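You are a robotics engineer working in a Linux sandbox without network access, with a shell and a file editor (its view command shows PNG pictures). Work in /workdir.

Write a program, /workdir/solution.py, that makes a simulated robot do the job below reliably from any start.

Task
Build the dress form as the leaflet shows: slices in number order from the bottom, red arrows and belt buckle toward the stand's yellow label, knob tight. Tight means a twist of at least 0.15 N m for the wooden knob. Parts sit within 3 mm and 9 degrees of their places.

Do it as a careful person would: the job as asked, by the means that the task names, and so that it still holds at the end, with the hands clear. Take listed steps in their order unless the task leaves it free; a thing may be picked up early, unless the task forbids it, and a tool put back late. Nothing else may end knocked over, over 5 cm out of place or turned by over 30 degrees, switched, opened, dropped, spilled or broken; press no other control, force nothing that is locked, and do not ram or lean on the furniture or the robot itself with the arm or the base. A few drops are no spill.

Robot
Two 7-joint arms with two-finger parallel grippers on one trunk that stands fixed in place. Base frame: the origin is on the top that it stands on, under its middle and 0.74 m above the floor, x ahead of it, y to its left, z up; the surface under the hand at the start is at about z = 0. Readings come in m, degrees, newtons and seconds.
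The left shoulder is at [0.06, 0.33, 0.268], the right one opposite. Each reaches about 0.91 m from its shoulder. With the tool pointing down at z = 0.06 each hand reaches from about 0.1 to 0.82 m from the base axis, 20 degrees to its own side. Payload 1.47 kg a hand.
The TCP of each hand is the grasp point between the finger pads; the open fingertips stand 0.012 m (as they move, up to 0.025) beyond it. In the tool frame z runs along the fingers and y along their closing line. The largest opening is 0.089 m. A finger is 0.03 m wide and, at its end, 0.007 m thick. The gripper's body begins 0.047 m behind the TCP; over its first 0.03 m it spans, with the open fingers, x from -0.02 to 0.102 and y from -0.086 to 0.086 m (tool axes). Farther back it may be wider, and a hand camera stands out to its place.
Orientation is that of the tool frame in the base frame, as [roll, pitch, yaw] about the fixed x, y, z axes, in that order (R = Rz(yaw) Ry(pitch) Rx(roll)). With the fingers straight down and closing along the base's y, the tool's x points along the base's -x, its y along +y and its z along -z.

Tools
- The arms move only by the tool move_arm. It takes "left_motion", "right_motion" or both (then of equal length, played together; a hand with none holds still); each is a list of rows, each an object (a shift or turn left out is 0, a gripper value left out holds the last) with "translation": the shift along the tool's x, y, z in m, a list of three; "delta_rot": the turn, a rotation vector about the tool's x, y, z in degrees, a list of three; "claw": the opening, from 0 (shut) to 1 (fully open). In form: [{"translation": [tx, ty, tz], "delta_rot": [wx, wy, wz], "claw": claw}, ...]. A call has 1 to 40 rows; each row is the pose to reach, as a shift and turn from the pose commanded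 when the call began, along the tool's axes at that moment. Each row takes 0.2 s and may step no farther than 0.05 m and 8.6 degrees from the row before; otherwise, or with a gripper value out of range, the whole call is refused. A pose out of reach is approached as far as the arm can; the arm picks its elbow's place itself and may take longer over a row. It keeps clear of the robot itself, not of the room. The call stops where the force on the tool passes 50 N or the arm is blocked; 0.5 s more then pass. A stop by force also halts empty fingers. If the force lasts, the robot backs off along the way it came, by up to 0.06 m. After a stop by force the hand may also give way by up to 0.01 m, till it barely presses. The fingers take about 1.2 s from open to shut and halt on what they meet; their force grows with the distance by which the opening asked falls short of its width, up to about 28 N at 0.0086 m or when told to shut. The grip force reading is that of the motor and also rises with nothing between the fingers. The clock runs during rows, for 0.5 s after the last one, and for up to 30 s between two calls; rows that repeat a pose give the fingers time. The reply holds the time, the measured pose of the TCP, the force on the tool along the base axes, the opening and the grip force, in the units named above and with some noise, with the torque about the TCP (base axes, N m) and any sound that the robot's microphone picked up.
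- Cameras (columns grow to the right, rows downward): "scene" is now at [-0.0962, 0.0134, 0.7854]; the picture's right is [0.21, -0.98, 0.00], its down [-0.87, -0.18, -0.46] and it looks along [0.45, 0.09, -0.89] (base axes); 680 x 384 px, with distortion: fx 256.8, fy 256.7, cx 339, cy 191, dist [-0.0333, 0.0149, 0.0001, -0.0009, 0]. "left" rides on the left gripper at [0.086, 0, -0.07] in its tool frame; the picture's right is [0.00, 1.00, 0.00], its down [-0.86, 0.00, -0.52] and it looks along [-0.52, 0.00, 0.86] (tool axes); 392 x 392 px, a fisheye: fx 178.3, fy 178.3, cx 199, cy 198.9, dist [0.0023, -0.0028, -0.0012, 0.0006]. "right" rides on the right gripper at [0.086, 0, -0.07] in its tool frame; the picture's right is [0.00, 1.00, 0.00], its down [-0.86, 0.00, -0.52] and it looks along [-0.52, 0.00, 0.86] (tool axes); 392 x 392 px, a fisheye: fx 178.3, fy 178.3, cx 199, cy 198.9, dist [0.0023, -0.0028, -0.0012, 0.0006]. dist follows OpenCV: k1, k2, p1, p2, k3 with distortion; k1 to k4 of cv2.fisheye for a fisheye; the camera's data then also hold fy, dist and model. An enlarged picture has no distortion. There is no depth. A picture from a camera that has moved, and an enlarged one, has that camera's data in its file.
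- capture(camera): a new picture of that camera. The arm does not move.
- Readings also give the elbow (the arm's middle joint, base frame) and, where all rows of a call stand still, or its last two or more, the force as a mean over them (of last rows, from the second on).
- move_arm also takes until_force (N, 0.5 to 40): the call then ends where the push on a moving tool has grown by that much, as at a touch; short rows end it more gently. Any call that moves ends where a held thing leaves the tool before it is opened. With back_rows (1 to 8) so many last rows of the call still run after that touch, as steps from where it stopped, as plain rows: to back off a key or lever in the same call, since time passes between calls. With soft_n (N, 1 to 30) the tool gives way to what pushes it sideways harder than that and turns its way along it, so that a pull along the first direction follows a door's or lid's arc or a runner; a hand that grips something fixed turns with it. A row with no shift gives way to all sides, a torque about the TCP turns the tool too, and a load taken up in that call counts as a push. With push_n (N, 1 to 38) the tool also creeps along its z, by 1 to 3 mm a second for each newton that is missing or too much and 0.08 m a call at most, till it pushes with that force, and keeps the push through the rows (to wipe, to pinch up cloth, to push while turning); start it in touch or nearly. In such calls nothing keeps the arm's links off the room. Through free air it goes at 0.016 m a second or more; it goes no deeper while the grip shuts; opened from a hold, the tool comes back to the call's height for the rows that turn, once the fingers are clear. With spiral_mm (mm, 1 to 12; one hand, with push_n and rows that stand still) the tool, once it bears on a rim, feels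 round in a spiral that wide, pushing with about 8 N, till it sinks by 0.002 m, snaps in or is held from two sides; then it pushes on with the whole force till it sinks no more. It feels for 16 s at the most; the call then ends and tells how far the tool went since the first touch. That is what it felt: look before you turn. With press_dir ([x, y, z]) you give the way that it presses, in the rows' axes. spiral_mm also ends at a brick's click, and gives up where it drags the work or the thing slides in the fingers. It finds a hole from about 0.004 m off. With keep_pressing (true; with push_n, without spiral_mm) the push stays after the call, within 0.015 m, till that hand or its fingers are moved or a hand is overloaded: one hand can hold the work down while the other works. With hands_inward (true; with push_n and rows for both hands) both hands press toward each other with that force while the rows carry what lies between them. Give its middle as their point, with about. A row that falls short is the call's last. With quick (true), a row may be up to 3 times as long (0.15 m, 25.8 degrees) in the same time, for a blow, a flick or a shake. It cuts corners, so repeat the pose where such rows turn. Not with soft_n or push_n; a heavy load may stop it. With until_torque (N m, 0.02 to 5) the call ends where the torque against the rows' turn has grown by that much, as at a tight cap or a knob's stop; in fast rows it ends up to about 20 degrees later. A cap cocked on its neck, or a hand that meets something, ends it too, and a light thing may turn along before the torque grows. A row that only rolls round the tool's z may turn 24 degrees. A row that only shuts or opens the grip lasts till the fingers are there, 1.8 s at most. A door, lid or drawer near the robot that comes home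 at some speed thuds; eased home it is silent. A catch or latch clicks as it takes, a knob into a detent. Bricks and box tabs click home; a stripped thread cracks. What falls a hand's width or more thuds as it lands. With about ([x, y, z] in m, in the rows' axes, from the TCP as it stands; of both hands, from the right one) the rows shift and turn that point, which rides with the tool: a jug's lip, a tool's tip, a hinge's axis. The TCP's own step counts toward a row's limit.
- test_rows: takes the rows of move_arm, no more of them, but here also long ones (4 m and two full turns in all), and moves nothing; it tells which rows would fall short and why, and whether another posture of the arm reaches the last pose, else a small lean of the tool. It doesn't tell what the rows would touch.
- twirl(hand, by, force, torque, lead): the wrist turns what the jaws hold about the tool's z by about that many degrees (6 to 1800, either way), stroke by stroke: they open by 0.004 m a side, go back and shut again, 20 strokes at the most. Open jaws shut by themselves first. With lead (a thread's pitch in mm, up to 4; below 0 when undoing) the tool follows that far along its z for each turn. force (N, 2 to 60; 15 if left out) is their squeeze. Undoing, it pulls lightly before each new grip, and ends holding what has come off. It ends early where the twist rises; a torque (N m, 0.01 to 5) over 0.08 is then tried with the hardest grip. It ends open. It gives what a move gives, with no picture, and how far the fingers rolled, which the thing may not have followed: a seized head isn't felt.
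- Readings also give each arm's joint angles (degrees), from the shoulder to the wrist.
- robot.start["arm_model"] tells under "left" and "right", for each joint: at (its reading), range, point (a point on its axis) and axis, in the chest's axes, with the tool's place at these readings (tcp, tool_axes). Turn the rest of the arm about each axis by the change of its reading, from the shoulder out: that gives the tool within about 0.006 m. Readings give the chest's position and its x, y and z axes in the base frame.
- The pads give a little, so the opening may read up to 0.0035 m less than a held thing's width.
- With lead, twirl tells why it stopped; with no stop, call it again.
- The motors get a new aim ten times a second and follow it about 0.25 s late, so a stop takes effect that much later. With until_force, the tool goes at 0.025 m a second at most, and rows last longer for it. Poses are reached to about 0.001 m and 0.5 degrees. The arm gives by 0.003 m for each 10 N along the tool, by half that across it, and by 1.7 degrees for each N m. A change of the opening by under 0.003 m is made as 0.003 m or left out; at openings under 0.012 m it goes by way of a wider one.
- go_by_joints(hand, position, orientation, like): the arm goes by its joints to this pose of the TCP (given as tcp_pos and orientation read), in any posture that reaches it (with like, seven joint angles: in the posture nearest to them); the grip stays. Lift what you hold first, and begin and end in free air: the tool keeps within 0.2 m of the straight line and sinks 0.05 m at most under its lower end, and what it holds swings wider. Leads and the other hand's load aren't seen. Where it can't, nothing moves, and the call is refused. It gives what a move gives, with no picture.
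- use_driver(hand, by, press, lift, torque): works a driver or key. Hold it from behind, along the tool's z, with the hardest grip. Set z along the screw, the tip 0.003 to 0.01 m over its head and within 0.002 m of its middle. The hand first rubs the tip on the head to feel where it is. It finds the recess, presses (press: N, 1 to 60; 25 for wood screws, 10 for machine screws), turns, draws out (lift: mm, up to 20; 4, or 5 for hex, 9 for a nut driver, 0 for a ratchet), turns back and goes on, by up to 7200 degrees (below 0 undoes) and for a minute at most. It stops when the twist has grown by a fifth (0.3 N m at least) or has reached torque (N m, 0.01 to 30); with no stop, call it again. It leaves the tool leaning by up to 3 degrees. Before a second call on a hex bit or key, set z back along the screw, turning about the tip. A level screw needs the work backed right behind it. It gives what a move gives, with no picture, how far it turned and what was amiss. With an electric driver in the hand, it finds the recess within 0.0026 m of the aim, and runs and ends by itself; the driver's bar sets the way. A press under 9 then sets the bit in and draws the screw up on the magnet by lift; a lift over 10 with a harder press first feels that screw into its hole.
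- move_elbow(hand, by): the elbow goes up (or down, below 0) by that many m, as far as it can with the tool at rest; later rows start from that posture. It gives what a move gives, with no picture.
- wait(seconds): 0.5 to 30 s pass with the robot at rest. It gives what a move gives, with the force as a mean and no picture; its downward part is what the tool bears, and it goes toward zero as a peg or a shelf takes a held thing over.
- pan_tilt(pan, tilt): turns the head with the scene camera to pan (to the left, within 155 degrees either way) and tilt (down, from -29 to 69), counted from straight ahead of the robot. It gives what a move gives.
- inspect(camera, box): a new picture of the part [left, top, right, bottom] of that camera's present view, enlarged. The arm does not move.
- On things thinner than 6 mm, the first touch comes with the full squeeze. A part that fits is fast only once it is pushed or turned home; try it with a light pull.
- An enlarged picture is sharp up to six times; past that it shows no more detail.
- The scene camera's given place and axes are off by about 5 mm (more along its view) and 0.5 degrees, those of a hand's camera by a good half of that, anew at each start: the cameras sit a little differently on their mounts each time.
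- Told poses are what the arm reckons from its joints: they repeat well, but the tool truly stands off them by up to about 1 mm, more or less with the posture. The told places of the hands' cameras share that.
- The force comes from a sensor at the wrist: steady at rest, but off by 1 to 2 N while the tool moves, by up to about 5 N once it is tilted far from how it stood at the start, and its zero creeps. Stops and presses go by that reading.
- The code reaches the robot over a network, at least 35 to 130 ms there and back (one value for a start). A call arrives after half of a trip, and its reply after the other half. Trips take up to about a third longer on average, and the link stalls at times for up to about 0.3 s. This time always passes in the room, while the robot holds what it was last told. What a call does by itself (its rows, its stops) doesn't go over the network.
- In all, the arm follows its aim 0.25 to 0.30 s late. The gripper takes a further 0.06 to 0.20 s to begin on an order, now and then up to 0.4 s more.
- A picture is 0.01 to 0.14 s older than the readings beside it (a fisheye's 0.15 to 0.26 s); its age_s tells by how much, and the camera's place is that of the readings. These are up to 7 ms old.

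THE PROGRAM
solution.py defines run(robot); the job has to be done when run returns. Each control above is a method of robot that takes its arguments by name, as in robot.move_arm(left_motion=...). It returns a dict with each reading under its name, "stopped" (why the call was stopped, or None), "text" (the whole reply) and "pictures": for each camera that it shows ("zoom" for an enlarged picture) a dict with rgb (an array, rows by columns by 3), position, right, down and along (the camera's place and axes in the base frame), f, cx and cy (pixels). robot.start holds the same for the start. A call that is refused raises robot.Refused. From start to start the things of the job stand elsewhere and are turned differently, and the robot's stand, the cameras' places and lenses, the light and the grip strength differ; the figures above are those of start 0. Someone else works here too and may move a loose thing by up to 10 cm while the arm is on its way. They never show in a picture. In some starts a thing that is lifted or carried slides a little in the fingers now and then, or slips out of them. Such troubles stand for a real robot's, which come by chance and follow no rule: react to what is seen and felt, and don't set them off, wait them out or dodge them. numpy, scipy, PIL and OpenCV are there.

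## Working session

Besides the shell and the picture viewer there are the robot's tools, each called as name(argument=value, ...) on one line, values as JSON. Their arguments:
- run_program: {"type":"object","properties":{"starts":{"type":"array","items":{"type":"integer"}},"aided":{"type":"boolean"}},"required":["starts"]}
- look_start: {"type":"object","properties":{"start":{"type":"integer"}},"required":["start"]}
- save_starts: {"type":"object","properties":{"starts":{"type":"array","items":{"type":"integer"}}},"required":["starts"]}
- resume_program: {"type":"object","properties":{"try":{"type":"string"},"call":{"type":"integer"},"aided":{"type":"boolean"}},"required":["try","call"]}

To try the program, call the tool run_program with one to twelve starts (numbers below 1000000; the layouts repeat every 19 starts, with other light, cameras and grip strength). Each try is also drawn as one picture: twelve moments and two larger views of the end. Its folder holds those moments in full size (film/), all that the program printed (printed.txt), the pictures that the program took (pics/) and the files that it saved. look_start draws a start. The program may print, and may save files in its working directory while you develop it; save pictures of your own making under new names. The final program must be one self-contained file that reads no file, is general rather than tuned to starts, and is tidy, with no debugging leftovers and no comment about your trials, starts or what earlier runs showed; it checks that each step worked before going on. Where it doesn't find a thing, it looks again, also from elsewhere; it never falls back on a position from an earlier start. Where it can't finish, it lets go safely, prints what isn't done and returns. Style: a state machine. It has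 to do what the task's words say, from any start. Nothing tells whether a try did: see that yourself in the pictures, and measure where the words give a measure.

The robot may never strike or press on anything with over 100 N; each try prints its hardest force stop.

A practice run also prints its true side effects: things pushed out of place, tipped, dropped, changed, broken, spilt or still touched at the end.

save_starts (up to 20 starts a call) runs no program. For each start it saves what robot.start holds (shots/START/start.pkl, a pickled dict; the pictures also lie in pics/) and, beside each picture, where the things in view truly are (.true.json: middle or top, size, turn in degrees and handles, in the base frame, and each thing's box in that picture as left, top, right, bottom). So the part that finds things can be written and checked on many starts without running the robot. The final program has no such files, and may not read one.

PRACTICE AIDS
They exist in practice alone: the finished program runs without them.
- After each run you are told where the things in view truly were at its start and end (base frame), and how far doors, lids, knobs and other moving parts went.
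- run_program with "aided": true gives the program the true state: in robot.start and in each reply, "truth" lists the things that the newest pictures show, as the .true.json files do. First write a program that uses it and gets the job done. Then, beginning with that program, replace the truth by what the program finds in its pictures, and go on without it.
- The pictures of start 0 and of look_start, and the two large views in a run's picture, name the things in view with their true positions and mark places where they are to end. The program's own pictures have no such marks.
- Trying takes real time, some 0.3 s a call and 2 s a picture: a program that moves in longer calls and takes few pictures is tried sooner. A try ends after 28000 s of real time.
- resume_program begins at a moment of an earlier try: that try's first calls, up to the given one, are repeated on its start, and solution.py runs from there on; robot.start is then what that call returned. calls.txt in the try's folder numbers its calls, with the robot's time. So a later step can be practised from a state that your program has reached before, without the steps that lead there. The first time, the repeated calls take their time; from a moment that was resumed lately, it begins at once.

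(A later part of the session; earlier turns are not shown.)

```bash
cd /workdir; cat src/h_grips.py
```

```text
# ---------------------------------------------------------------------------------- grips

HOVER = 0.095
FINGER_ROOM = 0.016
NUDGE = 0.05

# Lean, and how far the fingertips' lowest corner stands from the middle toward the lean. A leaning
# hand lets the post pass beside it.
MOUNTING_LEANS = [(0, 0), (28, 0.007), (38, 0.008), (35, 0.009)]
MOVING_LEANS = [(0, 0), (-25, 0.006), (25, 0.006), (-45, 0.008)]
RIGHTING_LEANS = [(-55, 0.011), (-45, 0.011), (35, 0.011), (26, 0.011), (0, 0)]
TIPPING_LEANS = [(38, 0.008), (33, 0.008)]
TIPPING_TILT = 62


@dataclass
class Grip:
    arm: Arm
    tool: np.ndarray
    width: float
    held: np.ndarray

    @property
    def opening(self):
        return min(OPEN, self.width + FINGER_ROOM)

    @property
    def approach(self):
        return [shifted(self.tool, HOVER * UP), self.tool]

    @property
    def balls(self):
        return hand_balls(self.width, self.opening)


def nearest_alike(shape, pose, other):
    """Of the poses in which the part looks the same, the one nearest to another."""
    spin = yaw_of(inv(pose) @ other)
    return pose @ level((0, 0, 0), spin - wrap(spin, shape.symmetry) if shape.symmetry else spin)


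def underside(shape, pose):
    """The frame in the middle of the part's underside as it lies, and its size along that frame's axes."""
    axes = pose[:3, :3]
    if on_its_side(pose):
        across = np.cross(UP, axes[:, 2]) / norm(np.cross(UP, axes[:, 2]))
        axes = np.column_stack([axes[:, 2], across, np.cross(axes[:, 2], across)])
    elif upside_down(pose):
        axes = axes @ turn("x", 180)
    body = carry(pose, shape.body) @ axes
    middle = (body.min(0) + body.max(0)) / 2
    return frame(axes @ (middle[0], middle[1], body[:, 2].min()), axes), np.ptp(body, axis=0)


def grips(arm, shape, pose, leans, room, lengthwise=False):
    """Ways for the arm to take the part across its width, or its length too, each as low as the room allows."""
    base, size = underside(shape, pose)
    headings = {0: range(0, 360, 30), 180: range(0, 360, 90), 360: (0, 180, 90, 270)[:2 + 2 * lengthwise]}[shape.symmetry]
    lowest = {KNOB: 0.012, NECK: 0.004}.get(shape, 0.0015)
    if on_its_side(pose):
        headings, lowest = (0, 180), 0.003
    for heading, (lean, offset) in product(headings, leans):
        width = size[0 if heading % 180 == 90 else 1] + (0.002 if shape is BELT else 0)
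        axes = hand_axes(0, lean)
        corner = axes @ (np.sign(lean) * FINGER_HALF_WIDTH, 0, fingertip(width))
        for lift in lowest + size[2] * np.array([0, 0.08, 0.18, 0.3]):
            tool = base @ level((0, 0, 0), heading) @ frame((np.sign(lean) * offset, 0, lift) - corner, axes)
            grip = Grip(arm, tool, width, inv(tool) @ pose)
            if width < OPEN - 0.01 and room.hand_gap(grip.approach, grip.balls) > 0:
                yield grip
                break


def load_balls(shape, held):
    """Balls in the tool frame that outline a held part."""
    return np.insert(carry(held, shape.body[::4]), 3, 0.003, axis=1)


def ease(grip, path, room, caution=1.0):
    """How well the arm can take the gripping hand along the path; None if it cannot."""
    if room.hand_gap(path, grip.balls) > 0.001 * (caution - 1):
        return max((score for score, _ in grip.arm.plan(path, room, caution)), default=None)
    return None


def retreat(tool):
    """The way on which the opened hand leaves a mounted part, and comes to look at it."""
    return [tool @ frame((0, 0, -0.035)), shifted(tool @ frame((0, 0, -0.05)), 0.045 * UP)]


def laid(shape, rotation):
    """The pose in which the part, turned like this, touches the plane z = 0 with its middle over the origin."""
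    body = shape.body @ rotation.T
    return frame(-np.append((rotation @ shape.middle)[:2], body[:, 2].min()), rotation)


def tipped(shape, side):
    """The pose of an upright part after it has been tilted about one end, but only so far that it falls back."""
    hinge = frame((side * shape.size[0] / 2, 0, 0))
    return hinge @ frame(rotation=turn("y", side * TIPPING_TILT)) @ inv(hinge)


class Planner:
    """Finds out how to take the part that is due, and where to set it down if it needs a second grip."""

    def __init__(self, bench, arms):
        self.bench, self.arms = bench, arms
        self.shunned = []

    def nearer_first(self, place):
        return sorted(self.arms, key=lambda arm: norm(place - arm.chain.shoulder) + 0.05 * arm.parked)

    def untried(self, grip):
        return not any(arm is grip.arm and distance(tool, grip.tool) < 0.015 and angle(tool, grip.tool) < 8
                       for arm, tool in self.shunned)

    def mounting_path(self, grip, stand, caution=1.0):
        """The best way for the hand from above the post to the part's place, with its ease; or None."""
        shape, ways = self.bench.due, []
        room = self.bench.room(without=shape, margin=0.003 * caution)
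        for yaw in range(0, 360, shape.symmetry or 45):
            seat = stand @ level(shape.seat * UP, yaw)
            path = [at_height(seat, stand[2, 3] + POST_HEIGHT + 0.02) @ inv(grip.held), seat @ inv(grip.held)]
            leaving = retreat(path[1])
            if score := ease(grip, path + leaving + [at_height(leaving[-1], TRAVEL_HEIGHT - 0.03)], room, caution):
                ways.append((score - 0.0003 * angle(grip.tool, path[0]), path))
        return max(ways, key=lambda way: way[0], default=None)

    def mounting_grip(self, pose):
        """The best grip that takes the part from this pose straight onto the post, or None."""
        if upside_down(pose):
            return None
        for margin, lean in product((0.005, 0.0015), RIGHTING_LEANS if on_its_side(pose) else MOUNTING_LEANS):
            room, rated = self.bench.room(without=self.bench.due, margin=margin), []
            for grip in (grip for arm in self.arms for grip in grips(arm, self.bench.due, pose, [lean], room)):
                taking = self.untried(grip) and ease(grip, grip.approach, room)
                if mounting := taking and self.mounting_path(grip, self.bench.stand):
                    change = 0.06 * grip.arm.parked + 0.0004 * angle(grip.arm.aim, grip.tool)
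                    rated.append((taking + mounting[0] - change, grip))
            if rated:
                return max(rated, key=lambda rating: rating[0])[1]
        return None

    def resting_path(self, grip, upright, caution=1.0):
        """A way to set the held part down on the board, and the pose that it has then; or None.

        It is to end upright, or else as it lay, and where the next grip is possible.
        """
        shape, lay = self.bench.due, grip.tool @ grip.held
        room = self.bench.room(without=shape)
        rest = np.eye(4) if upright else laid(shape, lay[:3, :3])
        tipping = upright and upside_down(lay)
        releases = [shifted(tipped(shape, side), lift * UP) for side in (-1, 1) for lift in (0.002, 0.01, 0.02)
                    ] if tipping else [shifted(rest, 0.002 * UP)]
        for spot in self.bench.free_spots(shape)[:8]:
            places = [level(spot, yaw_of(self.bench.stand) + yaw) for yaw in range(0, 360, 30)]
            for place in sorted(places, key=lambda place: angle(grip.tool, place @ rest @ inv(grip.held))):
                tools = [place @ release @ inv(grip.held) for release in releases]
                paths = ([shifted(tool, 0.06 * UP), tool] for tool in tools)
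                path = next((path for path in paths if ease(grip, path + retreat(path[1]), room, caution)), None)
                if path and (self.mounting_grip(place) if upright else self.moving_grip(place @ rest, True)):
                    return path, place @ rest
        return None

    def moving_grip(self, pose, upright):
        """A grip that takes the part from this pose to a better place, upright or as it lies; or None."""
        leans = MOVING_LEANS
        if upright and tilt_of(pose) > 45:
            leans = TIPPING_LEANS if upside_down(pose) else RIGHTING_LEANS
        for margin, arm in product((0.004, 0.001), self.nearer_first(pose[:3, 3])):
            room = self.bench.room(without=self.bench.due, margin=margin)
            for grip in grips(arm, self.bench.due, pose, leans, room, lengthwise=leans is MOVING_LEANS):
                if self.untried(grip) and ease(grip, grip.approach, room) and self.resting_path(grip, upright):
                    return grip
        return None

    def grip_for(self, pose):
        """The grip that brings the part nearest to its place, or None."""
        if self.bench.due.on_edge(pose):
            return None
        return (self.mounting_grip(pose) or self.moving_grip(pose, upright=True)
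                or tilt_of(pose) > 45 and self.moving_grip(pose, upright=False) or None)

    def nudge_for(self, pose):
        """An arm and a way for its closed fingers to push the part toward a free spot; or None.

        A part that stands on its rim is pushed high up and across, so that it lies down.
        """
        shape, balls = self.bench.due, hand_balls(0.0)
        crowded, room = self.bench.room(margin=0.002), self.bench.room(without=shape, margin=0.001)
        body, middle, spots = carry(pose, shape.body), carry(pose, shape.middle), self.bench.free_spots(shape)
        lifts = (0.024,) if shape.on_edge(pose) else (0.004, 0.012)

        def drawback(bearing):
            way = turn("z", bearing)[:, 0]
            across = abs(way @ pose[:3, 2]) if shape.on_edge(pose) else 0
            return min(norm(middle + NUDGE * way - spot) for spot in spots) - across

        for bearing in sorted(range(0, 360, 20), key=drawback):
            way = turn("z", bearing)[:, 0]
            gaps = [room.gap(body + 0.004 * UP + share * NUDGE * way, 0) for share in np.linspace(0, 1, 6)]
            if min(gaps) < min(gaps[0], 0) - 0.001:
                continue
            behind = middle - way * (((middle - body) @ way).max() + 0.021)
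            for arm, lift, lean, side in product(self.nearer_first(middle), lifts, (0, -25, 25, -45), (90, 270, 0, 180)):
                axes = hand_axes(bearing + side, lean)
                z = body[:, 2].min() + lift + FINGER_HALF_WIDTH * abs(axes[2, 0])
                start = frame(np.append(behind[:2], z) - fingertip(0) * axes[:, 2], axes)
                path = [shifted(start, HOVER * UP), start, shifted(start, (NUDGE + 0.01) * way)]
                if crowded.hand_gap(path[:2], balls) > 0 and room.hand_gap(path, balls) > 0 and arm.plan(path, room):
                    return arm, path
        return None
```

```bash
cd /workdir; cat src/i_job.py; cat dev/dbg.py dev/x_drop.py dev/lg.sh dev/off.py dev/fp.py
```

```text
# ---------------------------------------------------------------------------------- the job

ATTEMPTS = 14
TIGHTENING_TORQUE = 0.22


class Job:
    """The state machine. Each state is a method that does one step, checks it and gives the next state."""

    def __init__(self, robot):
        self.robot = robot
        self.arms = [Arm(robot, "left"), Arm(robot, "right")]
        self.head = Eye(robot, "scene")
        self.bench = Bench()
        self.planner = Planner(self.bench, self.arms)
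        self.stands = {}
        self.arm = None
        self.grip = None
        self.seat = None
        self.holding = False
        self.tight = False
        self.views = []
        self.vain_views = []
        self.attempts = 0
        self.failure = None

    @property
    def shape(self):
        return self.bench.due

    def run(self, state):
        while state is not None:
            try:
                state = state()
            except (Trouble, ValueError, self.robot.Refused) as trouble:
                state = self.after(trouble)

    def after(self, trouble):
        self.attempts += 1
        self.failure = str(trouble)
        return self.finish if self.attempts > ATTEMPTS + 1 else self.recover

    # ------------------------------------------------------------------ helpers of the states

    def use(self, arm):
        for other in self.arms:
            if other is not arm:
                other.park(self.bench.room(margin=0))
        self.arm = arm

    def view_from_elsewhere(self, arm, place, earlier, range_=0.16, best_lean=0):
        """Brings the arm's camera to face the place, from a side unlike those of the earlier views."""
        room, balls = self.bench.room(margin=0.012), hand_balls(OPEN)
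        options = []
        for heading, lean, further in product(range(0, 360, 30), (-25, -10, 5, 25), (0, 0.05, 0.1)):
            axes = hand_axes(heading, lean)
            pose = frame(place - axes @ carry(arm.mount, (0, 0, range_ + further)), axes)
            novelty = min([80] + [angle(pose @ arm.mount, view.told) for view in earlier])
            hidden = self.bench.post_hides(place, carry(pose, arm.mount[:3, 3]))
            effort = 0.1 * angle(arm.aim, pose) + abs(lean - best_lean) + 400 * further
            options.append((effort - novelty + 100 * hidden, pose))
        for _, pose in sorted(options, key=lambda option: option[0]):
            if room.hand_gap([pose, at_height(pose, TRAVEL_HEIGHT)], balls) > 0 and arm.plan([pose], room):
                self.use(arm)
                arm.travel([pose], self.bench.room(), balls)
                return True
        return False

    def observe(self, shape):
        """Looks at a loose part from where the hand stands; gives the view, or None if it is not there."""
        known = self.bench.parts[shape]
        view = self.arm.look(known.place, shape.size[0] / 2 + (0.016 if self.arm.calibrated else 0.03))
        seen = fit(shape, [view], known.pose)
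        if shape is KNOB or seen.fallen or seen.score < 0.7:
            seen = max(seen, self.bench.sightings([view]).get(shape, seen), key=lambda sighting: sighting.score)
        if seen.sure:
            self.bench.place(seen, 10 if shape is KNOB else 3)
            return view
        del self.bench.parts[shape]
        self.vain_views.append(view)
        self.bench.note([self.arm.look(known.place, 0.14)])
        return None

    # ------------------------------------------------------------------ finding everything

    def survey(self):
        """Both arms out of the way, and the head's camera over the whole table."""
        bench = self.bench
        for arm in self.arms:
            arm.rise(bench.room(margin=0))
        self.use(None)
        self.robot.pan_tilt(pan=0, tilt=64)
        whole = self.head.enlarge((0, 0, *self.head.lens["rgb"].shape[1::-1]))
        if bench.board is None:
            bench.board = find_sheet(whole, BOARD, np.arange(0.2, 0.5, 0.005), np.arange(-0.25, 0.25, 0.005))
            bench.leaflet = find_sheet(whole, LEAFLET, bench.board[0, 3] + np.arange(0.12, 0.3, 0.005),
                                       np.arange(-0.35, 0.35, 0.005))
        tiles = [self.head.zoom(whole.told, carry(bench.board, oblong(0.2, 0.14, 0.01) + (x, y, 0)))
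                 for y in (-0.19, -0.02, 0.14) for x in (-0.3, 0, 0.3)]
        seen = bench.note(tiles)
        if STAND in seen and not self.stands:
            bench.stand = seen[STAND].pose
        if bench.stand is None:
            bench.board = None
            raise Trouble("the stand is not to be seen")
        return self.choose

    def calibrate(self):
        """Finds how a hand's camera sits on its mount, from four views of one slice."""
        arm = next(arm for arm in self.arms if not arm.calibrated)
        handy = carry(self.bench.board, (-0.18 * arm.chain.side, -0.02, 0))
        slices = sorted((part for part in self.bench.parts.values() if part.shape.number),
                        key=lambda part: norm(part.place - handy))
        if not slices:
            raise Trouble("no slice is to be seen")
        shape, views = slices[self.attempts % len(slices)].shape, []
        for lean in (-25, 25, -10, 25):
            if not self.view_from_elsewhere(arm, self.bench.parts[shape].place, views, best_lean=lean):
                raise Trouble(f"the {arm.name} camera cannot get to {shape.name}")
            views.append(self.observe(shape))
            if views[-1] is None:
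                raise Trouble(f"{shape.name} is not where it was")
        start = self.bench.parts[shape].pose
        pose, score = refine(shape, views, at_height(start, BOARD_HEIGHT), LYING_LOOSE,
                             (0.012, 0.009, 0.006, 0.004, 0.002, 0.001), arm.eye)
        if score < 0.75:
            arm.eye.correction = np.eye(4)
            raise Trouble(f"the {arm.name} camera's views do not agree")
        self.bench.parts[shape].pose = pose
        arm.calibrated = True
        return self.locate_post

    def measure_stand(self, mark):
        """The stand's pose by two looks at the mark, which is the stand itself or a part on it; or None."""
        arm, rough, views = self.arm, self.bench.stand, []
        seat = shifted(rough, mark.seat * UP)
        target, lean = (LABEL.mean(0) / 2, 0) if mark is STAND else (mark.middle, 25)
        while len(views) < 2 and self.view_from_elsewhere(arm, carry(seat, target), views + self.vain_views, 0.19, lean):
            views.append(arm.look(carry(seat, mark.middle), mark.size[0] / 2 + 0.02))
        if not views:
            return None
        if mark is STAND:
            pose, score = refine(mark, views, seat, LYING_FLAT, (0.015, 0.01, 0.006, 0.003, 0.0015))
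            label, label_score = refine(LABEL_FACE, views, pose, LYING_LEVEL, (0.003, 0.0015, 0.001))
            pose = level(pose[:3, 3], yaw_of(label if label_score > 0.6 else pose))
        else:
            pose, score = refine(mark, views, seat, ON_THE_POST, (0.007, 0.004, 0.002, 0.001))
            pose = shifted(rough, (pose - seat)[:3, 3] * (1, 1, 0))
        if score > 0.3 + 0.1 * (mark is not STAND):
            return pose
        self.vain_views += views
        return None

    def locate_post(self):
        """Measures where the stand is in the working arm's own reckoning, by its top part or else by its label."""
        blocks = [shape for shape in self.bench.mounted if shape not in (BELT, CHOKER, KNOB)]
        poses = map(self.measure_stand, blocks[-1:] + [STAND])
        pose = next((pose for pose in poses if pose is not None), None)
        if pose is None:
            self.stands.clear()
            self.failure = "the stand is not where it seemed to be"
            self.attempts += 1
            return self.survey
        if not self.bench.measured:
            self.head.shift((pose - self.bench.stand)[:3, 3])
            self.bench.shift((pose - self.bench.stand)[:3, 3])
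        self.stands[self.arm] = self.bench.stand = pose
        return self.choose

    def search(self):
        """Looks for a missing part with the hands' cameras, first where the head cannot see."""
        spots = [(0, 0.11, 0.01)] + [(x, y, 0.01) for y in (-0.08, 0.12, -0.24) for x in (-0.38, 0.38, -0.17, 0.17)]
        for spot in carry(self.bench.board, spots):
            for arm in self.planner.nearer_first(spot):
                if self.view_from_elsewhere(arm, spot, [], 0.26):
                    self.bench.note([arm.look(spot, 0.15)])
                    break
            if self.shape in self.bench.parts:
                return self.choose
        self.attempts += 3
        self.failure = f"{self.shape.name} is not to be found"
        if self.arm not in self.stands:
            return self.locate_post
        return self.check

    # ------------------------------------------------------------------ one part after the other

    def choose(self):
        if self.tight or self.attempts > ATTEMPTS:
            return self.finish
        if KNOB in self.bench.mounted:
            return self.tighten
        if not all(arm.calibrated for arm in self.arms):
            return self.calibrate
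        if self.shape not in self.bench.parts:
            return self.search
        self.views = []
        return self.plan if self.shape.number and not self.attempts else self.inspect

    def inspect(self):
        """A look at the part from a side of its own."""
        place, earlier = self.bench.parts[self.shape].place, self.views + self.vain_views
        if not any(self.view_from_elsewhere(arm, place, earlier) for arm in self.planner.nearer_first(place)):
            raise Trouble(f"no camera can get to {self.shape.name}")
        view = self.observe(self.shape)
        if view is None:
            return self.lost
        self.views = [view]
        return self.plan

    def lost(self):
        self.attempts += 1
        self.failure = f"{self.shape.name} was not where it had been seen"
        return self.choose if self.shape in self.bench.parts else self.survey

    def plan(self):
        self.grip = self.planner.grip_for(self.bench.parts[self.shape].pose)
        if self.grip:
            self.use(self.grip.arm)
            return self.hover if self.arm in self.stands else self.locate_post
        if not self.views:
            return self.inspect
        self.planner.shunned = []
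        return self.nudge

    def nudge(self):
        """Pushes a part that is hemmed in to where it has more room."""
        part = self.bench.parts[self.shape]
        way = self.planner.nudge_for(part.pose)
        if way is None:
            raise Trouble(f"there is no room to take {self.shape.name}")
        arm, (above, start, end) = way
        self.use(arm)
        arm.travel([above, start, end], self.bench.room(), hand_balls(OPEN))
        arm.set_opening(0)
        arm.go(start, step=0.005, until_force=6)
        if arm.move(end, step=0.004, until_force=4):
            self.stands.clear()
        part.pose = shifted(part.pose, 0.8 * (arm.aim - start)[:3, 3])
        arm.go(between(arm.aim, start, 0.2))
        arm.go(shifted(arm.aim, HOVER * UP))
        arm.set_opening(OPEN)
        self.attempts += 1
        return self.choose

    def hover(self):
        """Comes above the part and measures it once more."""
        grip, shape = self.grip, self.shape
        expected = self.bench.parts[shape].pose
        room = self.bench.room(without=shape, margin=0.001)
        self.planner.shunned.append((grip.arm, grip.tool))
        grip.arm.travel(grip.approach, self.bench.room(), hand_balls(OPEN))
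        view = self.observe(shape)
        if view is None:
            return self.lost
        seen = self.bench.parts[shape]
        both = fit(shape, self.views[-1:] + [view], seen.pose)
        if both.score > 0.8 * seen.score:
            self.bench.place(both, 10 if shape is KNOB else 3)
        self.views.append(view)
        pose = nearest_alike(shape, self.bench.parts[shape].pose, expected)
        grip.tool = pose @ inv(grip.held)
        if angle(pose, expected) < 25 and room.hand_gap(grip.approach, grip.balls) > -0.0015:
            if grip.arm.can_follow(grip.approach, room, LESS_CAUTION):
                return self.pick
        else:
            self.planner.shunned.pop()
        self.attempts += len(self.views) > 2
        return self.plan if self.attempts <= ATTEMPTS else self.choose

    def pick(self):
        grip, arm = self.grip, self.arm
        arm.go(shifted(grip.tool, 0.07 * UP), opening=grip.opening)
        arm.go(shifted(grip.tool, 0.03 * UP), step=0.005, settle=True, until_force=8)
        arm.move(grip.tool, step=0.004, until_force=6)
        if (arm.pose - grip.tool)[2, 3] > 0.003:
            raise Trouble(f"the hand met something on its way to {self.shape.name}")
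        arm.set_opening(0)
        if not -0.01 < arm.opening - grip.width < 0.004:
            raise Trouble(f"the fingers did not close on {self.shape.name} as they should")
        self.holding = True
        self.planner.shunned.pop()
        grip.held = frame((inv(arm.pose) @ grip.tool)[:3, 3] * (1, 0, 1)) @ grip.held
        arm.go(shifted(arm.aim, 0.02 * UP), step=0.01)
        arm.go(shifted(arm.aim, 0.045 * UP), settle=True)
        return self.carry_to_post

    def measure_load(self):
        """Looks at how the part sits in the fingers; tells whether it could be made out."""
        grip, arm, shape = self.grip, self.arm, self.shape
        pose = arm.pose @ grip.held
        view = arm.look(carry(pose, shape.middle), shape.size[0] / 2 + 0.006, shape.size[2] + 0.016)
        pose, score = refine(shape, [view], pose, IN_THE_FINGERS, (0.005, 0.003, 0.002, 0.001))
        if score > 0.4:
            grip.held = inv(arm.pose) @ pose
        return score > 0.4

    def carry_to_post(self):
        """Brings the part over the post, and measures how it sits in the fingers."""
        grip, arm, shape = self.grip, self.arm, self.shape
        way = self.planner.mounting_path(grip, self.stands[arm], LESS_CAUTION)
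        if way is None:
            return self.set_down
        arm.travel(way[1], self.bench.room(without=shape), np.vstack([grip.balls, load_balls(shape, grip.held)]))
        self.seat = way[1][-1] @ grip.held
        if not self.measure_load():
            return self.set_down
        path = [arm.aim, self.tool_for(shape.seat + 0.003)]
        return self.thread if self.bench.room(without=shape, margin=0).hand_gap(path, grip.balls) > 0 else self.set_down

    def tool_for(self, height):
        """The tool's pose that has the held part over its place, at this height above the stand's foot."""
        return at_height(self.seat, self.bench.stand[2, 3] + height) @ inv(self.grip.held)

    def load_height(self):
        return (self.arm.pose @ self.grip.held - self.bench.stand)[2, 3]

    def lower_to(self, height, **options):
        return self.arm.move(shifted(self.arm.aim, (height - self.load_height()) * UP), **options)

    def thread(self):
< truncated lines 322-445 >
...tight &= pose[2, 3] < home[2, 3] + 0.003
        self.attempts += 3 * (not self.tight)
        return self.choose

    def set_down(self):
        """Puts the held part on the board, to take it anew."""
        grip, arm, shape = self.grip, self.arm, self.shape
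        ways = (self.planner.resting_path(grip, *how) for how in product((True, False), (1, LESS_CAUTION)))
        way = next(filter(None, ways), None)
        if way is None:
            raise Trouble(f"there is no room to set {shape.name} down")
        path, pose = way
        arm.travel(path, self.bench.room(without=shape), np.vstack([grip.balls, load_balls(shape, grip.held)]))
        arm.go(shifted(path[1], 0.02 * UP))
        arm.move(shifted(path[1], -0.008 * UP), step=0.003, until_force=4)
        arm.set_opening(grip.opening)
        self.holding = False
        self.bench.parts[shape] = Sighting(shape, pose, 1)
        clear, above = retreat(arm.aim)
        arm.reach(clear, step=0.015)
        arm.go(above)
        arm.set_opening(OPEN)
        self.attempts += 1
        self.failure = f"no grip brought {shape.name} onto the post"
        return self.choose

    def recover(self):
        """Gets the working hand clear, and goes on from what is to be seen then."""
        arm, shape = self.arm, self.shape
        if arm is None or arm.parked:
            return self.survey
        at_post = norm((arm.pose - self.bench.stand)[:2, 3]) < 0.045
        slipped_at_post = at_post and self.holding
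        if self.holding:
            arm.set_opening(0)
            if arm.opening > self.grip.width - 0.012:
                self.lower_to(max(at_post * (POST_HEIGHT + 0.02), self.load_height() + 0.04), step=0.015, soft_n=3)
                return self.set_down
            self.holding = False
            self.bench.parts.pop(shape, None)
        arm.set_opening(max(arm.opening, self.grip.opening if self.grip else OPEN))
        arm.move(shifted(arm.aim, max(0.04, 0.14 - arm.aim[2, 3]) * UP), step=0.02)
        arm.move(arm.aim, opening=OPEN, settle=True)
        if shape in self.bench.mounted:
            return self.choose
        if shape in self.bench.parts:
            self.bench.note([arm.look(self.bench.parts[shape].place, 0.13)])
            return self.choose
        return self.check if slipped_at_post else self.survey

    def finish(self):
        """Lays down what is still held, and takes both hands clear."""
        if self.holding:
            with suppress(Trouble, self.robot.Refused):
                self.lower_to(-BOARD_HEIGHT, step=0.005, until_force=4)
                self.arm.set_opening(self.grip.opening)
        for arm in self.arms:
            with suppress(Trouble, self.robot.Refused):
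                arm.park(self.bench.room(margin=0))
        missing = [shape.name for shape in ORDER if shape not in self.bench.mounted]
        if self.tight:
            print("The dress form is built and its knob is tight.")
        else:
            print(f"Not done: {', '.join(missing + ['tightening the knob'])}; {self.failure}.")


def run(robot):
    job = Job(robot)
    job.run(job.survey)


# ======== development only ========
import functools, time as _time, traceback
_NAMES=dict(zip(['hem slice','thigh slice','hip slice','high hip slice','waist slice','rib slice','low bust slice','high bust slice','chest slice','shoulder slice'],SLICES))
_NAMES.update({'miniature belt':BELT,'neck block':NECK,'miniature choker':CHOKER,'wooden knob':KNOB,'dress form stand':STAND})
_D=dict(truth={},clock=0,n=0,job=None,troubles=[])
_say=print
_LOG=open('log.txt','w')
def print(*a,**k):
    k.pop('file',None); _say(*a,file=_LOG,flush=True,**k)
    t=' '.join(map(str,a))
    if any(w in t for w in('Not done','is built','Traceback','Error')): _say(f"[{_D['clock']:.0f}s #{_D['n']}]",t.strip()[:170])
def _p(pose): return f"{(1000*pose[:3,3]).round(1)} y{yaw_of(pose):.1f} t{tilt_of(pose):.1f}"
class _Robot:
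    def __init__(s,r): s._r=r; s.start=r.start; s.Refused=r.Refused; s._note(r.start)
    def _note(s,r):
        _D['clock']=r.get('clock',_D['clock'])
        for t in r.get('truth') or []:
            if t['name'] in _NAMES: _D['truth'][_NAMES[t['name']]]=t
    def __getattr__(s,name):
        def call(**k):
            try: r=getattr(s._r,name)(**k)
            except s.Refused as e: _D['n']+=1; print('   REFUSED',name,e); raise
            _D['n']+=1; s._note(r)
            if name in('move_arm','twirl','go_by_joints','wait'):
                h=k.get('hand') or ('left' if 'left_motion' in k else 'right')
                opts={a:b for a,b in k.items() if 'motion' not in a and a not in('position','orientation','like','hand')}
                if opts or r['stopped'] or VERBOSE:
                    j=_D['job']; z=''
                    if j and j.holding:
                        P=frame(r[h+'_tcp_pos'],turn('xyz',r[h+'_orientation']))@j.grip.held; z='load '+_p(P)
                    print(f"   #{_D['n']} {name} {h} {opts} F{r[h+'_contact_force']} T{r[h+'_torque']} w{r[h+'_gripper_width']} {z} {(r['stopped'] or '')[:60]}")
                    if r['stopped'] and 'until_force' not in k: print('      at',r[h+'_tcp_pos'],r[h+'_orientation'],r[h+'_joint angles'])
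                    if name=='twirl': print('      ',r['text'][r['text'].find('fingers rolled'):].replace('\n','; '))
                for line in r['text'].split('\n'):
                    if 'sound' in line or 'heard' in line: print('      ',line[:200])
            return r
        return call
_refine=refine
def refine(shape,views,pose,spread,reaches=(0.004,0.002,0.001),eye=None):
    P,q=_refine(shape,views,pose,spread,reaches,eye)
    import sys
    who=sys._getframe(1).f_code.co_name
    if who not in('fit',):
        print(f"   #{_D['n']} {who} {shape.name} q{q:.2f} {_p(P)} moved {(1000*(inv(pose)@P)[:3,3]).round(1)} {np.degrees(rotation_vector(inv(pose)@P)).round(1)}",_err(shape,P))
        if eye: print('   correction',(1000*eye.correction[:3,3]).round(1))
    return P,q
def _err(shape,P):
    t=_D['truth'].get(shape)
    if not t: return ''
    c=carry(P,shape.middle) if shape is not STAND else P[:3,3]+[0,0,0.132]
    return f"ERR {(1000*(c-t['centre'])).round(1)} y{wrap(yaw_of(P)-t['yaw'],shape.symmetry or 1e-9):.0f} t{t.get('tilt',0)}"
def _wrap(name):
    f=getattr(Job,name)
    @functools.wraps(f)
    def g(self,*a):
        _D['job']=self
        if name in('after',):
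            print('   TROUBLE',a[0],'' if isinstance(a[0],Trouble) else traceback.format_exc())
            if self.arm: print('      at',_p(self.arm.pose),self.arm.posture[0])
            self.robot._r.capture(camera='scene')
        elif name!='observe': print(f"[{_D['clock']:.0f}s #{_D['n']}] {name} {self.shape.name} a{self.attempts}")
        r=f(self,*a)
        if name=='observe':
            s=self.bench.parts.get(a[0]); print(f"   #{_D['n']} observe",r is not None,s and f"q{s.score:.2f} {_p(s.pose)} {_err(s.shape,s.pose)}")
        if name=='survey':
            for s in self.bench.parts.values(): print(f"     {s.shape.name} q{s.score:.2f} {_p(s.pose)} {_err(s.shape,s.pose)}")
            print('     stand',_p(self.bench.stand),'missing',[s.name for s in ORDER if s not in self.bench.parts and s not in self.bench.mounted])
        if name=='plan' and self.grip: print('   grip',self.grip.arm.name,'lean',round((180-tilt_of(self.grip.tool))*-np.sign(self.grip.tool[2,0])),'head',round(np.degrees(np.arctan2(self.grip.tool[1,0],self.grip.tool[0,0]))))
        if name=='hover' and self.shape is BELT and BELT in self.bench.parts: P=self.bench.parts[BELT].pose; print('   buckle',[(round(buckle_gold([v],P),2),round(buckle_gold([v],P@level((0,0,0),180)),2)) for v in self.views])
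        if name=='pick': print('   width',self.arm.opening,'expected',round(self.grip.width,4))
        if name=='hover' and r==self.pick: s=self.bench.parts[self.shape]; print('   final',_p(s.pose),f'q{s.score:.2f}',_err(s.shape,s.pose))
        if name=='set_down': print('   laid',_p(self.bench.parts[self.shape].pose))
        if name in('check','survey','release','set_down','carry_to_post') and SAVE: _save(self,r)
        return r
    setattr(Job,name,g)
def _save(job,nxt):
    import pickle
    d=dict(n=_D['n'],next=nxt.__name__,parts={s.name:(v.pose,v.score) for s,v in job.bench.parts.items()},mounted=[s.name for s in job.bench.mounted],
           measured=job.bench.measured,bench=(job.bench.board,job.bench.leaflet,job.bench.stand),stands={a.name:p for a,p in job.stands.items()},head=(job.head.correction,job.head.cast),
           arms={a.name:dict(aim=a.aim,calibrated=a.calibrated,parked=a.parked,mount=a.mount,corr=a.eye.correction,cast=a.eye.cast) for a in job.arms},
           arm=job.arm and job.arm.name,grip=job.grip and (job.grip.tool,job.grip.width,job.grip.held),holding=job.holding,attempts=job.attempts,
           extra={k:v for k,v in job.__dict__.items() if isinstance(v,(np.ndarray,int,float,bool))})
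    pickle.dump(d,open(f"state_{_D['n']}.pkl",'wb'))
for _n in [n for n,f in list(Job.__dict__.items()) if callable(f) and n in STATES.split()]: _wrap(_n)
if QUICK:
    def _quick(self): print('QUICK end, is built'); return None
    Job.tighten=_quick
def run(robot):
    np.set_printoptions(suppress=True,linewidth=200)
    r=_Robot(robot)
    try:
        if RESUME is None:
            import pickle
            first={k:v for k,v in robot.start.items() if k not in('pictures','truth')}; first['pictures']={c:dict(p,rgb=p['rgb'].shape) for c,p in robot.start['pictures'].items()}
            pickle.dump(first,open('first.pkl','wb'))
            job=Job(r); job.run(job.survey)
        else: _resume(r)
    except SystemExit: print('exit')
    except Exception: print(traceback.format_exc()); _say(traceback.format_exc()[-600:])
    print('calls',_D['n'],'clock',_D['clock'])
def _resume(r):
    import pickle,base64,zlib
    first,d=pickle.loads(zlib.decompress(base64.b64decode(RESUME)))
    now=r.start; r.start=first
    for c in first['pictures'].values(): c['rgb']=np.full(c['rgb'],128,np.uint8)
    job=Job(r); _D['job']=job; _D['n']=d['n']; by={s.name:s for s in ORDER}; arms={a.name:a for a in job.arms}
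    job.bench.parts={by[n]:Sighting(by[n],*v) for n,v in d['parts'].items()}; job.bench.mounted=[by[n] for n in d['mounted']]
    job.bench.measured=d.get('measured',True); job.bench.board,job.bench.leaflet,job.bench.stand=d['bench']; job.stands={arms[n]:p for n,p in d['stands'].items()}; job.head.correction,job.head.cast=d['head']
    for n,v in d['arms'].items():
        a=arms[n]; a.aim,a.calibrated,a.parked,a.mount,a.eye.correction,a.eye.cast=[v[k] for k in('aim','calibrated','parked','mount','corr','cast')]
        a.readings=now if n+'_tcp_pos' in now else r.wait(seconds=0.5)
        print('resume',n,_p(a.aim),_p(a.pose))
        if distance(a.aim,a.pose)>0.002: a.aim=a.pose
    job.arm=arms.get(d['arm']); job.grip=d['grip'] and Grip(job.arm,*d['grip']); job.__dict__.update(d['extra'])
    if 'experiment' in globals(): return experiment(job,r)
    job.run(getattr(job,d['next']))


import random as _random
_travel=Arm.travel
_SEED={SEED}
def _x_travel(self,path,room,balls):
    job=_D['job']
    _rng=_D.setdefault('rng',_random.Random(_SEED+int(1e4*job.robot.start['left_tcp_pos'][0])+int(1e3*job.robot.start['pictures']['scene']['f'])))
    if job.holding and job.shape not in _D.setdefault('dropped',[]) and norm((path[0]-job.bench.stand)[:2,3])<0.05:
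        _D['dropped'].append(job.shape); kind=_rng.choice(['post','rise','rise','mid','none','none'] if job.shape.number else ['post','rise','rise','mid'])
        if job.shape.number and job.shape.number<{FROM}: kind='none'
        if kind in('rise','mid'):
            if kind=='rise': self.rise(room)
            else: self.move(at_height(self.aim,0.16+0.12*_rng.random()))
            P=shifted(self.aim,(0.4 if kind=='rise' else 0.1)*_rng.random()*(path[0]-self.aim)[:3,3]*(1,1,0))
            self.move(P@twist(np.r_[0,0,0,[_rng.gauss(0,0.15) for _ in range(3)]]))
        elif kind=='post':
            back=(self.aim-path[0])[:3,3]*(1,1,0); _travel(self,path,room,balls)
            self.move(shifted(self.aim,_rng.choice([0,0.01,0.03,0.06,0.1])*back/norm(back)+0.04*_rng.random()*UP))
        if kind!='none':
            self.set_opening(job.grip.width+0.005); job.robot._r.wait(seconds=1.5)
            t={a['name']:a for a in job.robot._r.capture(camera='scene').get('truth') or []}; t=next((t[n] for n,s in _NAMES.items() if s is job.shape and n in t),None)
            print('   DROP',kind,job.shape.name,_p(self.pose@job.grip.held),'->',t and (t['centre'],t.get('tilt'))); raise Trouble('on purpose')
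    return _travel(self,path,room,balls)
Arm.travel=_x_travel
#!/bin/bash
# lg.sh run from_call to_call
awk -v a=$2 -v b=$3 '{ if (match($0,/#[0-9]+/)) n=substr($0,RSTART+1,RLENGTH-1)+0; if (n>=a && n<=b) print }' /workdir/runs/$1/log.txt | sed 's/stopped in row.*/STOP/; s/move_arm//; s/until_force/uf/; s/  */ /g; s/np.float32//g' | cut -c1-${4:-140}
"""Offline: the whole program with a fake robot, restored from a saved state."""
import os,pickle,glob
os.environ['PARTS']='abcdefghi'
from vlib import *
class Fake:
    Refused=RuntimeError
    def __init__(s,start): s.start=start
def restore(path):
    first=pickle.load(open(os.path.dirname(path)+'/first.pkl','rb')); d=pickle.load(open(path,'rb'))
    for c in first['pictures'].values(): c['rgb']=np.full(c['rgb'],128,np.uint8)
    job=Job(Fake(first)); by={s.name:s for s in ORDER}; arms={a.name:a for a in job.arms}
    job.bench.parts={by[n]:Sighting(by[n],*v) for n,v in d['parts'].items()}; job.bench.mounted=[by[n] for n in d['mounted']]
    job.bench.board,job.bench.leaflet,job.bench.stand=d['bench']; job.stands={arms[n]:p for n,p in d['stands'].items()}; job.head.correction,job.head.cast=d['head']
    for n,v in d['arms'].items():
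        a=arms[n]; a.aim,a.calibrated,a.parked,a.mount,a.eye.correction,a.eye.cast=[v[k] for k in('aim','calibrated','parked','mount','corr','cast')]
    job.arm=arms.get(d['arm']); job.grip=d['grip'] and Grip(job.arm,*d['grip'])
    return job
"""fp.py run shape... : pictures of find_on_post for the shapes, with the fitted outline"""
import sys,re,glob,os
from off import *
from pics import load
run=sys.argv[1]; d=f'/workdir/runs/{run}'
calls=[l.split() for l in open(d+'/calls.txt') if l[0].isdigit()]
def picture(n):
    "n: dbg call count -> the zoom picture taken at it"
    real=[c for c in calls if c[-1]!='capture']
    k=sum(c[-1]=='inspect' for c in real[:n])
    return sorted(glob.glob(d+'/pics/*_zoom.png'),key=lambda f:int(os.path.basename(f).split('_')[0]))[k-1]
if __name__=='__main__':
    ims=[]
    for l in open(d+'/log.txt'):
        m=re.search(r'#(\d+) (find_on_post|measure_load) (.*) q',l)
        if m and m[2]=='find_on_post' and m[3].replace(' ','') in sys.argv[2:]:
            ims.append(cv2.resize(cv2.imread(picture(int(m[1]))),(400,400)))
    cv2.imwrite(f'/workdir/view/{run}.png',np.hstack(ims))
```

```bash
cd /workdir; sed -n 318,450p src/i_job.py
```

```text
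    def lower_to(self, height, **options):
        return self.arm.move(shifted(self.arm.aim, (height - self.load_height()) * UP), **options)

    def thread(self):
        """Feels the part's way over the edge at which it may catch."""
        arm, shape, entry = self.arm, self.shape, entry_height(self.shape)
        ring = shape in GOES_ROUND
        for height in (POST_HEIGHT + 0.012, entry + 0.012 if ring else POST_HEIGHT + 0.004):
            arm.go(self.tool_for(height), step=0.02, settle=True)
            arm.catch_up(0)
        arm.go(self.tool_for((entry if ring else POST_HEIGHT) + 0.003), settle=True)
        at_rest = arm.force
        for tried in range(10):
            self.lower_to(entry - 0.005, step=0.001 if ring else 0.002, until_force=4)
            if self.load_height() > entry - 0.004:
                self.lower_to(self.load_height() - (0.002 if ring else 0.006), step=0.001, soft_n=1.5)
            if self.load_height() < entry - 0.004:
                return self.lower
            force = arm.force - at_rest
            if force[2] > 2.5:
                arm.move(shifted(arm.aim, (0.005 if ring else 0.008) * UP + self.way_in(force, tried)))
                arm.catch_up(0)
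        self.stands.pop(arm)
        raise Trouble(f"{shape.name} does not go on")

    def way_in(self, force, tried):
        """The step sideways for a part that has caught: as it is pushed, or to the next spot of a small spiral."""
        if norm(force[:2]) > 2:
            return 0.001 * force * (1, 1, 0) / norm(force[:2])
        spot = self.seat[:3, 3] + 0.0007 * np.sqrt(tried) * turn("z", 137.5 * tried)[:, 0]
        return (spot - carry(self.arm.pose, self.grip.held[:3, 3])) * (1, 1, 0)

    def lower(self):
        """Takes the part down until it rests."""
        seat = self.shape.seat
        for _ in range(3):
            if self.load_height() > seat + 0.012:
                self.lower_to(seat + 0.007, step=0.012, soft_n=2)
            self.lower_to(seat - 0.003, step=0.002, until_force=5)
            if self.load_height() < seat + 0.002:
                break
            self.lower_to(self.load_height() - 0.002, step=0.001, soft_n=2)
        if self.load_height() > seat + 0.012:
            raise Trouble(f"{self.shape.name} does not go down")
        return self.release

    def release(self):
        arm = self.arm
        arm.set_opening(self.grip.opening)
        self.holding = False
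        clear, above = retreat(arm.aim)
        arm.reach(clear, opening=OPEN, step=0.02)
        arm.reach(above, settle=True)
        return self.check

    def find_on_post(self, shape, heights):
        """The pose of the part on the post near one of the heights, looked for from up to three sides; or None."""
        arm, views = self.arm, []
        poses = [shifted(self.stands.get(arm, self.bench.stand), height * UP) for height in heights]
        while len(views) < 3:
            fits = []
            for pose in poses:
                view = arm.look(carry(pose, shape.middle), shape.size[0] / 2 + 0.012, 0.04)
                fits.append(refine(shape, [view], pose, ON_THE_POST, (0.004, 0.002, 0.001)))
                if fits[-1][1] > 0.45:
                    return fits[-1][0]
            views.append(view)
            if not self.view_from_elsewhere(arm, carry(poses[0], shape.middle), views):
                break
        return None

    def check(self):
        """Looks whether the part has come to its place on the stand."""
        arm, shape = self.arm, self.shape
        self.bench.parts.pop(shape, None)
        pose = self.find_on_post(shape, [shape.seat, entry_height(shape)])
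        if pose is None:
            raise Trouble(f"{shape.name} is not on the stand")
        offset = (pose - self.stands[arm])[:3, 3] - shape.seat * UP
        if norm(offset) > 0.004 or tilt_of(pose) > 5:
            self.bench.parts[shape] = Sighting(shape, pose, 1)
            raise Trouble(f"{shape.name} is caught above its place")
        if shape not in GOES_ROUND:
            self.stands[arm] = self.bench.stand = shifted(self.stands[arm], offset * (0.7, 0.7, 0))
        if shape in GOES_ROUND.values():
            self.stands = {arm: self.stands[arm]}
        self.bench.mounted.append(shape)
        self.attempts, self.vain_views, self.planner.shunned = 0, [], []
        return self.choose

    def tighten(self):
        """Takes the knob, which rests on the thread, from straight above and screws it down."""
        arm, room = self.arm, self.bench.room()
        if arm not in self.stands:
            return self.locate_post
        height = KNOB.seat + 0.009 + fingertip(KNOB.size[0])
        tools = [self.stands[arm] @ frame(height * UP, hand_axes(heading, 0)) for heading in range(0, 360, 30)]
        ways = [(score - 0.001 * abs(posture[6]), tool) for tool in tools for score, posture in arm.plan([tool], room)]
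        if not ways:
            self.use(next(other for other in self.arms if other is not arm))
            raise Trouble(f"the {arm.name} hand cannot get above the knob")
        tool = max(ways, key=lambda way: way[0])[1]
        arm.travel([shifted(tool, 0.045 * UP), tool], room, hand_balls(OPEN))
        arm.go(tool, opening=KNOB.size[0] + FINGER_ROOM, step=0.008)
        for _ in range(6):
            if stopped := arm.twirl(1440, TIGHTENING_TORQUE, THREAD_PITCH_MM):
                break
        self.tight = "torque asked for" in (stopped or "")
        self.failure = f"the knob did not come tight ({stopped or 'it turns on'})"
        arm.set_opening(KNOB.size[0] + FINGER_ROOM)
        arm.go(shifted(arm.aim, 0.045 * UP), step=0.015)
        arm.set_opening(OPEN)
        return self.check_knob

    def check_knob(self):
        """Looks from the side whether the knob has come all the way down."""
        arm, views = self.arm, []
        home = shifted(self.stands[arm], (KNOB.seat - THREAD_LENGTH) * UP)
        while len(views) < 3 and self.view_from_elsewhere(arm, carry(home, KNOB.middle), views, best_lean=25):
            views.append(arm.look(carry(home, KNOB.middle), 0.025, 0.05))
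            pose, score = refine(KNOB, views[-1:], shifted(home, 0.002 * UP), ON_THE_THREAD, (0.005, 0.003, 0.001))
            if score > 0.45:
                break
        else:
            self.tight = False
            self.bench.mounted.remove(KNOB)
            return self.check
        self.tight &= pose[2, 3] < home[2, 3] + 0.003
        self.attempts += 3 * (not self.tight)
        return self.choose

    def set_down(self):
        """Puts the held part on the board, to take it anew."""
```

```bash
cd /workdir; for s in 6 14; do echo == $s; grep -v 'move_arm\|go_by' runs/024_start$s/log.txt | sed 's/  */ /g' | cut -c1-150 | sed -n '/plan slice 1/,$p' | head -50; done
```

```text
== 6
[106s #61] plan slice 1 a1
[106s #61] nudge slice 1 a1
 TROUBLE there is no room to take slice 1 
 at [395.5 281.8 81.7] y-180.0 t175.1 [ 71.5 -14.5 -65.2 149.8 -18.5 42.9 21.9]
[106s #61] recover slice 1 a2
[110s #65] inspect slice 1 a2
 #67 observe True q0.60 [394.4 291.5 23.5] y0.0 t180.0 ERR [ 94.4 346.4 -0.5] y81 t0
[112s #67] plan slice 1 a2
[112s #67] nudge slice 1 a2
 TROUBLE there is no room to take slice 1 
 at [395.3 291.2 81.7] y-179.9 t175.1 [ 71.5 -15.9 -66.9 149.9 -20.6 43.4 22.1]
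[112s #67] recover slice 1 a3
[116s #71] inspect slice 1 a3
 #73 observe True q0.60 [394.5 291.6 23.5] y0.0 t180.0 ERR [ 94.6 346.5 -0.5] y81 t0
[118s #73] plan slice 1 a3
[118s #73] nudge slice 1 a3
 TROUBLE there is no room to take slice 1 
 at [395.3 291.2 81.4] y180.0 t175.0 [ 71.5 -15.5 -66.8 149.8 -20.3 43.3 21.7]
[118s #73] recover slice 1 a4
[121s #77] inspect slice 1 a4
 #79 observe True q0.60 [394.7 291.5 23.5] y0.0 t180.0 ERR [ 94.7 346.3 -0.5] y81 t0
[123s #79] plan slice 1 a4
[123s #79] nudge slice 1 a4
 TROUBLE there is no room to take slice 1 
 at [395.8 291.3 81.6] y180.0 t175.0 [ 72.3 -15.8 -67.7 149.6 -20.7 43.5 22. ]
[123s #79] recover slice 1 a5
[127s #83] inspect slice 1 a5
 #85 observe True q0.60 [394.9 291.8 23.5] y0.0 t180.0 ERR [ 94.9 346.7 -0.5] y81 t0
[129s #85] plan slice 1 a5
[129s #85] nudge slice 1 a5
 TROUBLE there is no room to take slice 1 
 at [395.8 291.3 81.8] y-180.0 t175.0 [ 71.6 -15.5 -66.9 149.7 -20.2 43.5 21.7]
[129s #85] recover slice 1 a6
[133s #89] inspect slice 1 a6
 #91 observe True q0.60 [394.5 291.6 23.5] y0.0 t180.0 ERR [ 94.5 346.5 -0.5] y81 t0
[135s #91] plan slice 1 a6
[135s #91] nudge slice 1 a6
 TROUBLE there is no room to take slice 1 
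 at [395.8 291.6 81.3] y-180.0 t175.0 [ 72.5 -15.9 -67.9 149.6 -20.8 43.5 22.1]
[135s #91] recover slice 1 a7
[139s #95] inspect slice 1 a7
 #97 observe True q0.60 [394.7 291.5 23.5] y0.0 t180.0 ERR [ 94.7 346.4 -0.5] y81 t0
[141s #97] plan slice 1 a7
[141s #97] nudge slice 1 a7
 TROUBLE there is no room to take slice 1 
 at [395.8 291.5 81.7] y180.0 t175.0 [ 72.3 -16. -67.7 149.7 -20.9 43.6 22.1]
[141s #97] recover slice 1 a8
[145s #101] inspect slice 1 a8
 #103 observe True q0.60 [394.5 291.6 23.5] y0.0 t180.0 ERR [ 94.5 346.4 -0.5] y81 t0
[147s #103] plan slice 1 a8
== 14
[100s #56] plan slice 1 a0
 grip right lean 35 head -85
[100s #56] hover slice 1 a0
 #60 observe True q0.84 [ 346.1 -103.4 6.7] y-81.2 t0.0 ERR [0.1 1.9 0.7] y-0 t0
 final [ 346.1 -103.4 6.7] y-81.2 t0.0 q0.83 ERR [0.1 1.9 0.7] y-0 t0
[110s #60] pick slice 1 a0
 TROUBLE the hand met something on its way to slice 1 
 at [ 349.9 -111.8 47.6] y98.6 t145.1 [ 57.2 2.4 -32.7 152.9 70.6 37.1 43.3]
[117s #63] recover slice 1 a1
[121s #67] inspect slice 1 a1
 #69 observe True q0.83 [ 376.5 -108.7 6.4] y-83.3 t0.0 ERR [0.5 1.6 0.4] y-0 t0
[153s #69] plan slice 1 a1
[153s #69] nudge slice 1 a1
 TROUBLE there is no room to take slice 1 
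 at [ 380.5 -115.5 87.6] y87.5 t175.2 [ 43.3 -3.3 -11. 147.6 6.2 33.2 117.3]
[153s #69] recover slice 1 a2
[157s #73] inspect slice 1 a2
 #75 observe True q0.83 [ 376.5 -108.7 6.1] y-83.4 t0.0 ERR [0.4 1.5 0.1] y-0 t0
[159s #75] plan slice 1 a2
[159s #75] nudge slice 1 a2
 TROUBLE there is no room to take slice 1 
 at [ 379.3 -110.3 81.5] y87.5 t175.2 [ 42.7 -2. -9.6 147.4 7. 32. 117.4]
[159s #75] recover slice 1 a3
[163s #79] inspect slice 1 a3
 #81 observe True q0.83 [ 376.3 -108.7 6.2] y-83.4 t0.0 ERR [0.3 1.5 0.2] y-0 t0
[165s #81] plan slice 1 a3
[165s #81] nudge slice 1 a3
 TROUBLE there is no room to take slice 1 
 at [ 379.5 -109.9 82.2] y87.5 t175.2 [ 41.7 -2.1 -8.5 147.4 7. 32.1 117.5]
[165s #81] recover slice 1 a4
[169s #85] inspect slice 1 a4
 #87 observe True q0.83 [ 376.2 -108.5 6. ] y-83.3 t0.0 ERR [ 0.2 1.7 -0. ] y-0 t0
[171s #87] plan slice 1 a4
[171s #87] nudge slice 1 a4
 TROUBLE there is no room to take slice 1 
 at [ 379.3 -110.1 81.7] y87.6 t175.1 [ 45.5 -2.1 -12.4 147.5 6.7 32. 117.6]
[171s #87] recover slice 1 a5
[176s #91] inspect slice 1 a5
 #93 observe True q0.83 [ 376.5 -108.7 6.3] y-83.3 t0.0 ERR [0.5 1.5 0.3] y-0 t0
[178s #93] plan slice 1 a5
[178s #93] nudge slice 1 a5
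 TROUBLE there is no room to take slice 1 
 at [ 379.2 -110.5 81.6] y87.5 t175.2 [ 44.4 -2.1 -11.3 147.5 6.8 32. 117.5]
[178s #93] recover slice 1 a6
[182s #97] inspect slice 1 a6
 #99 observe True q0.83 [ 376.2 -108.6 6.2] y-83.4 t0.0 ERR [0.2 1.6 0.2] y-0 t0
[184s #99] plan slice 1 a6
[184s #99] nudge slice 1 a6
 TROUBLE there is no room to take slice 1 
 at [ 379.8 -109.9 82.4] y87.5 t175.2 [ 43.3 -2. -10.2 147.3 6.9 32.2 117.5]
```

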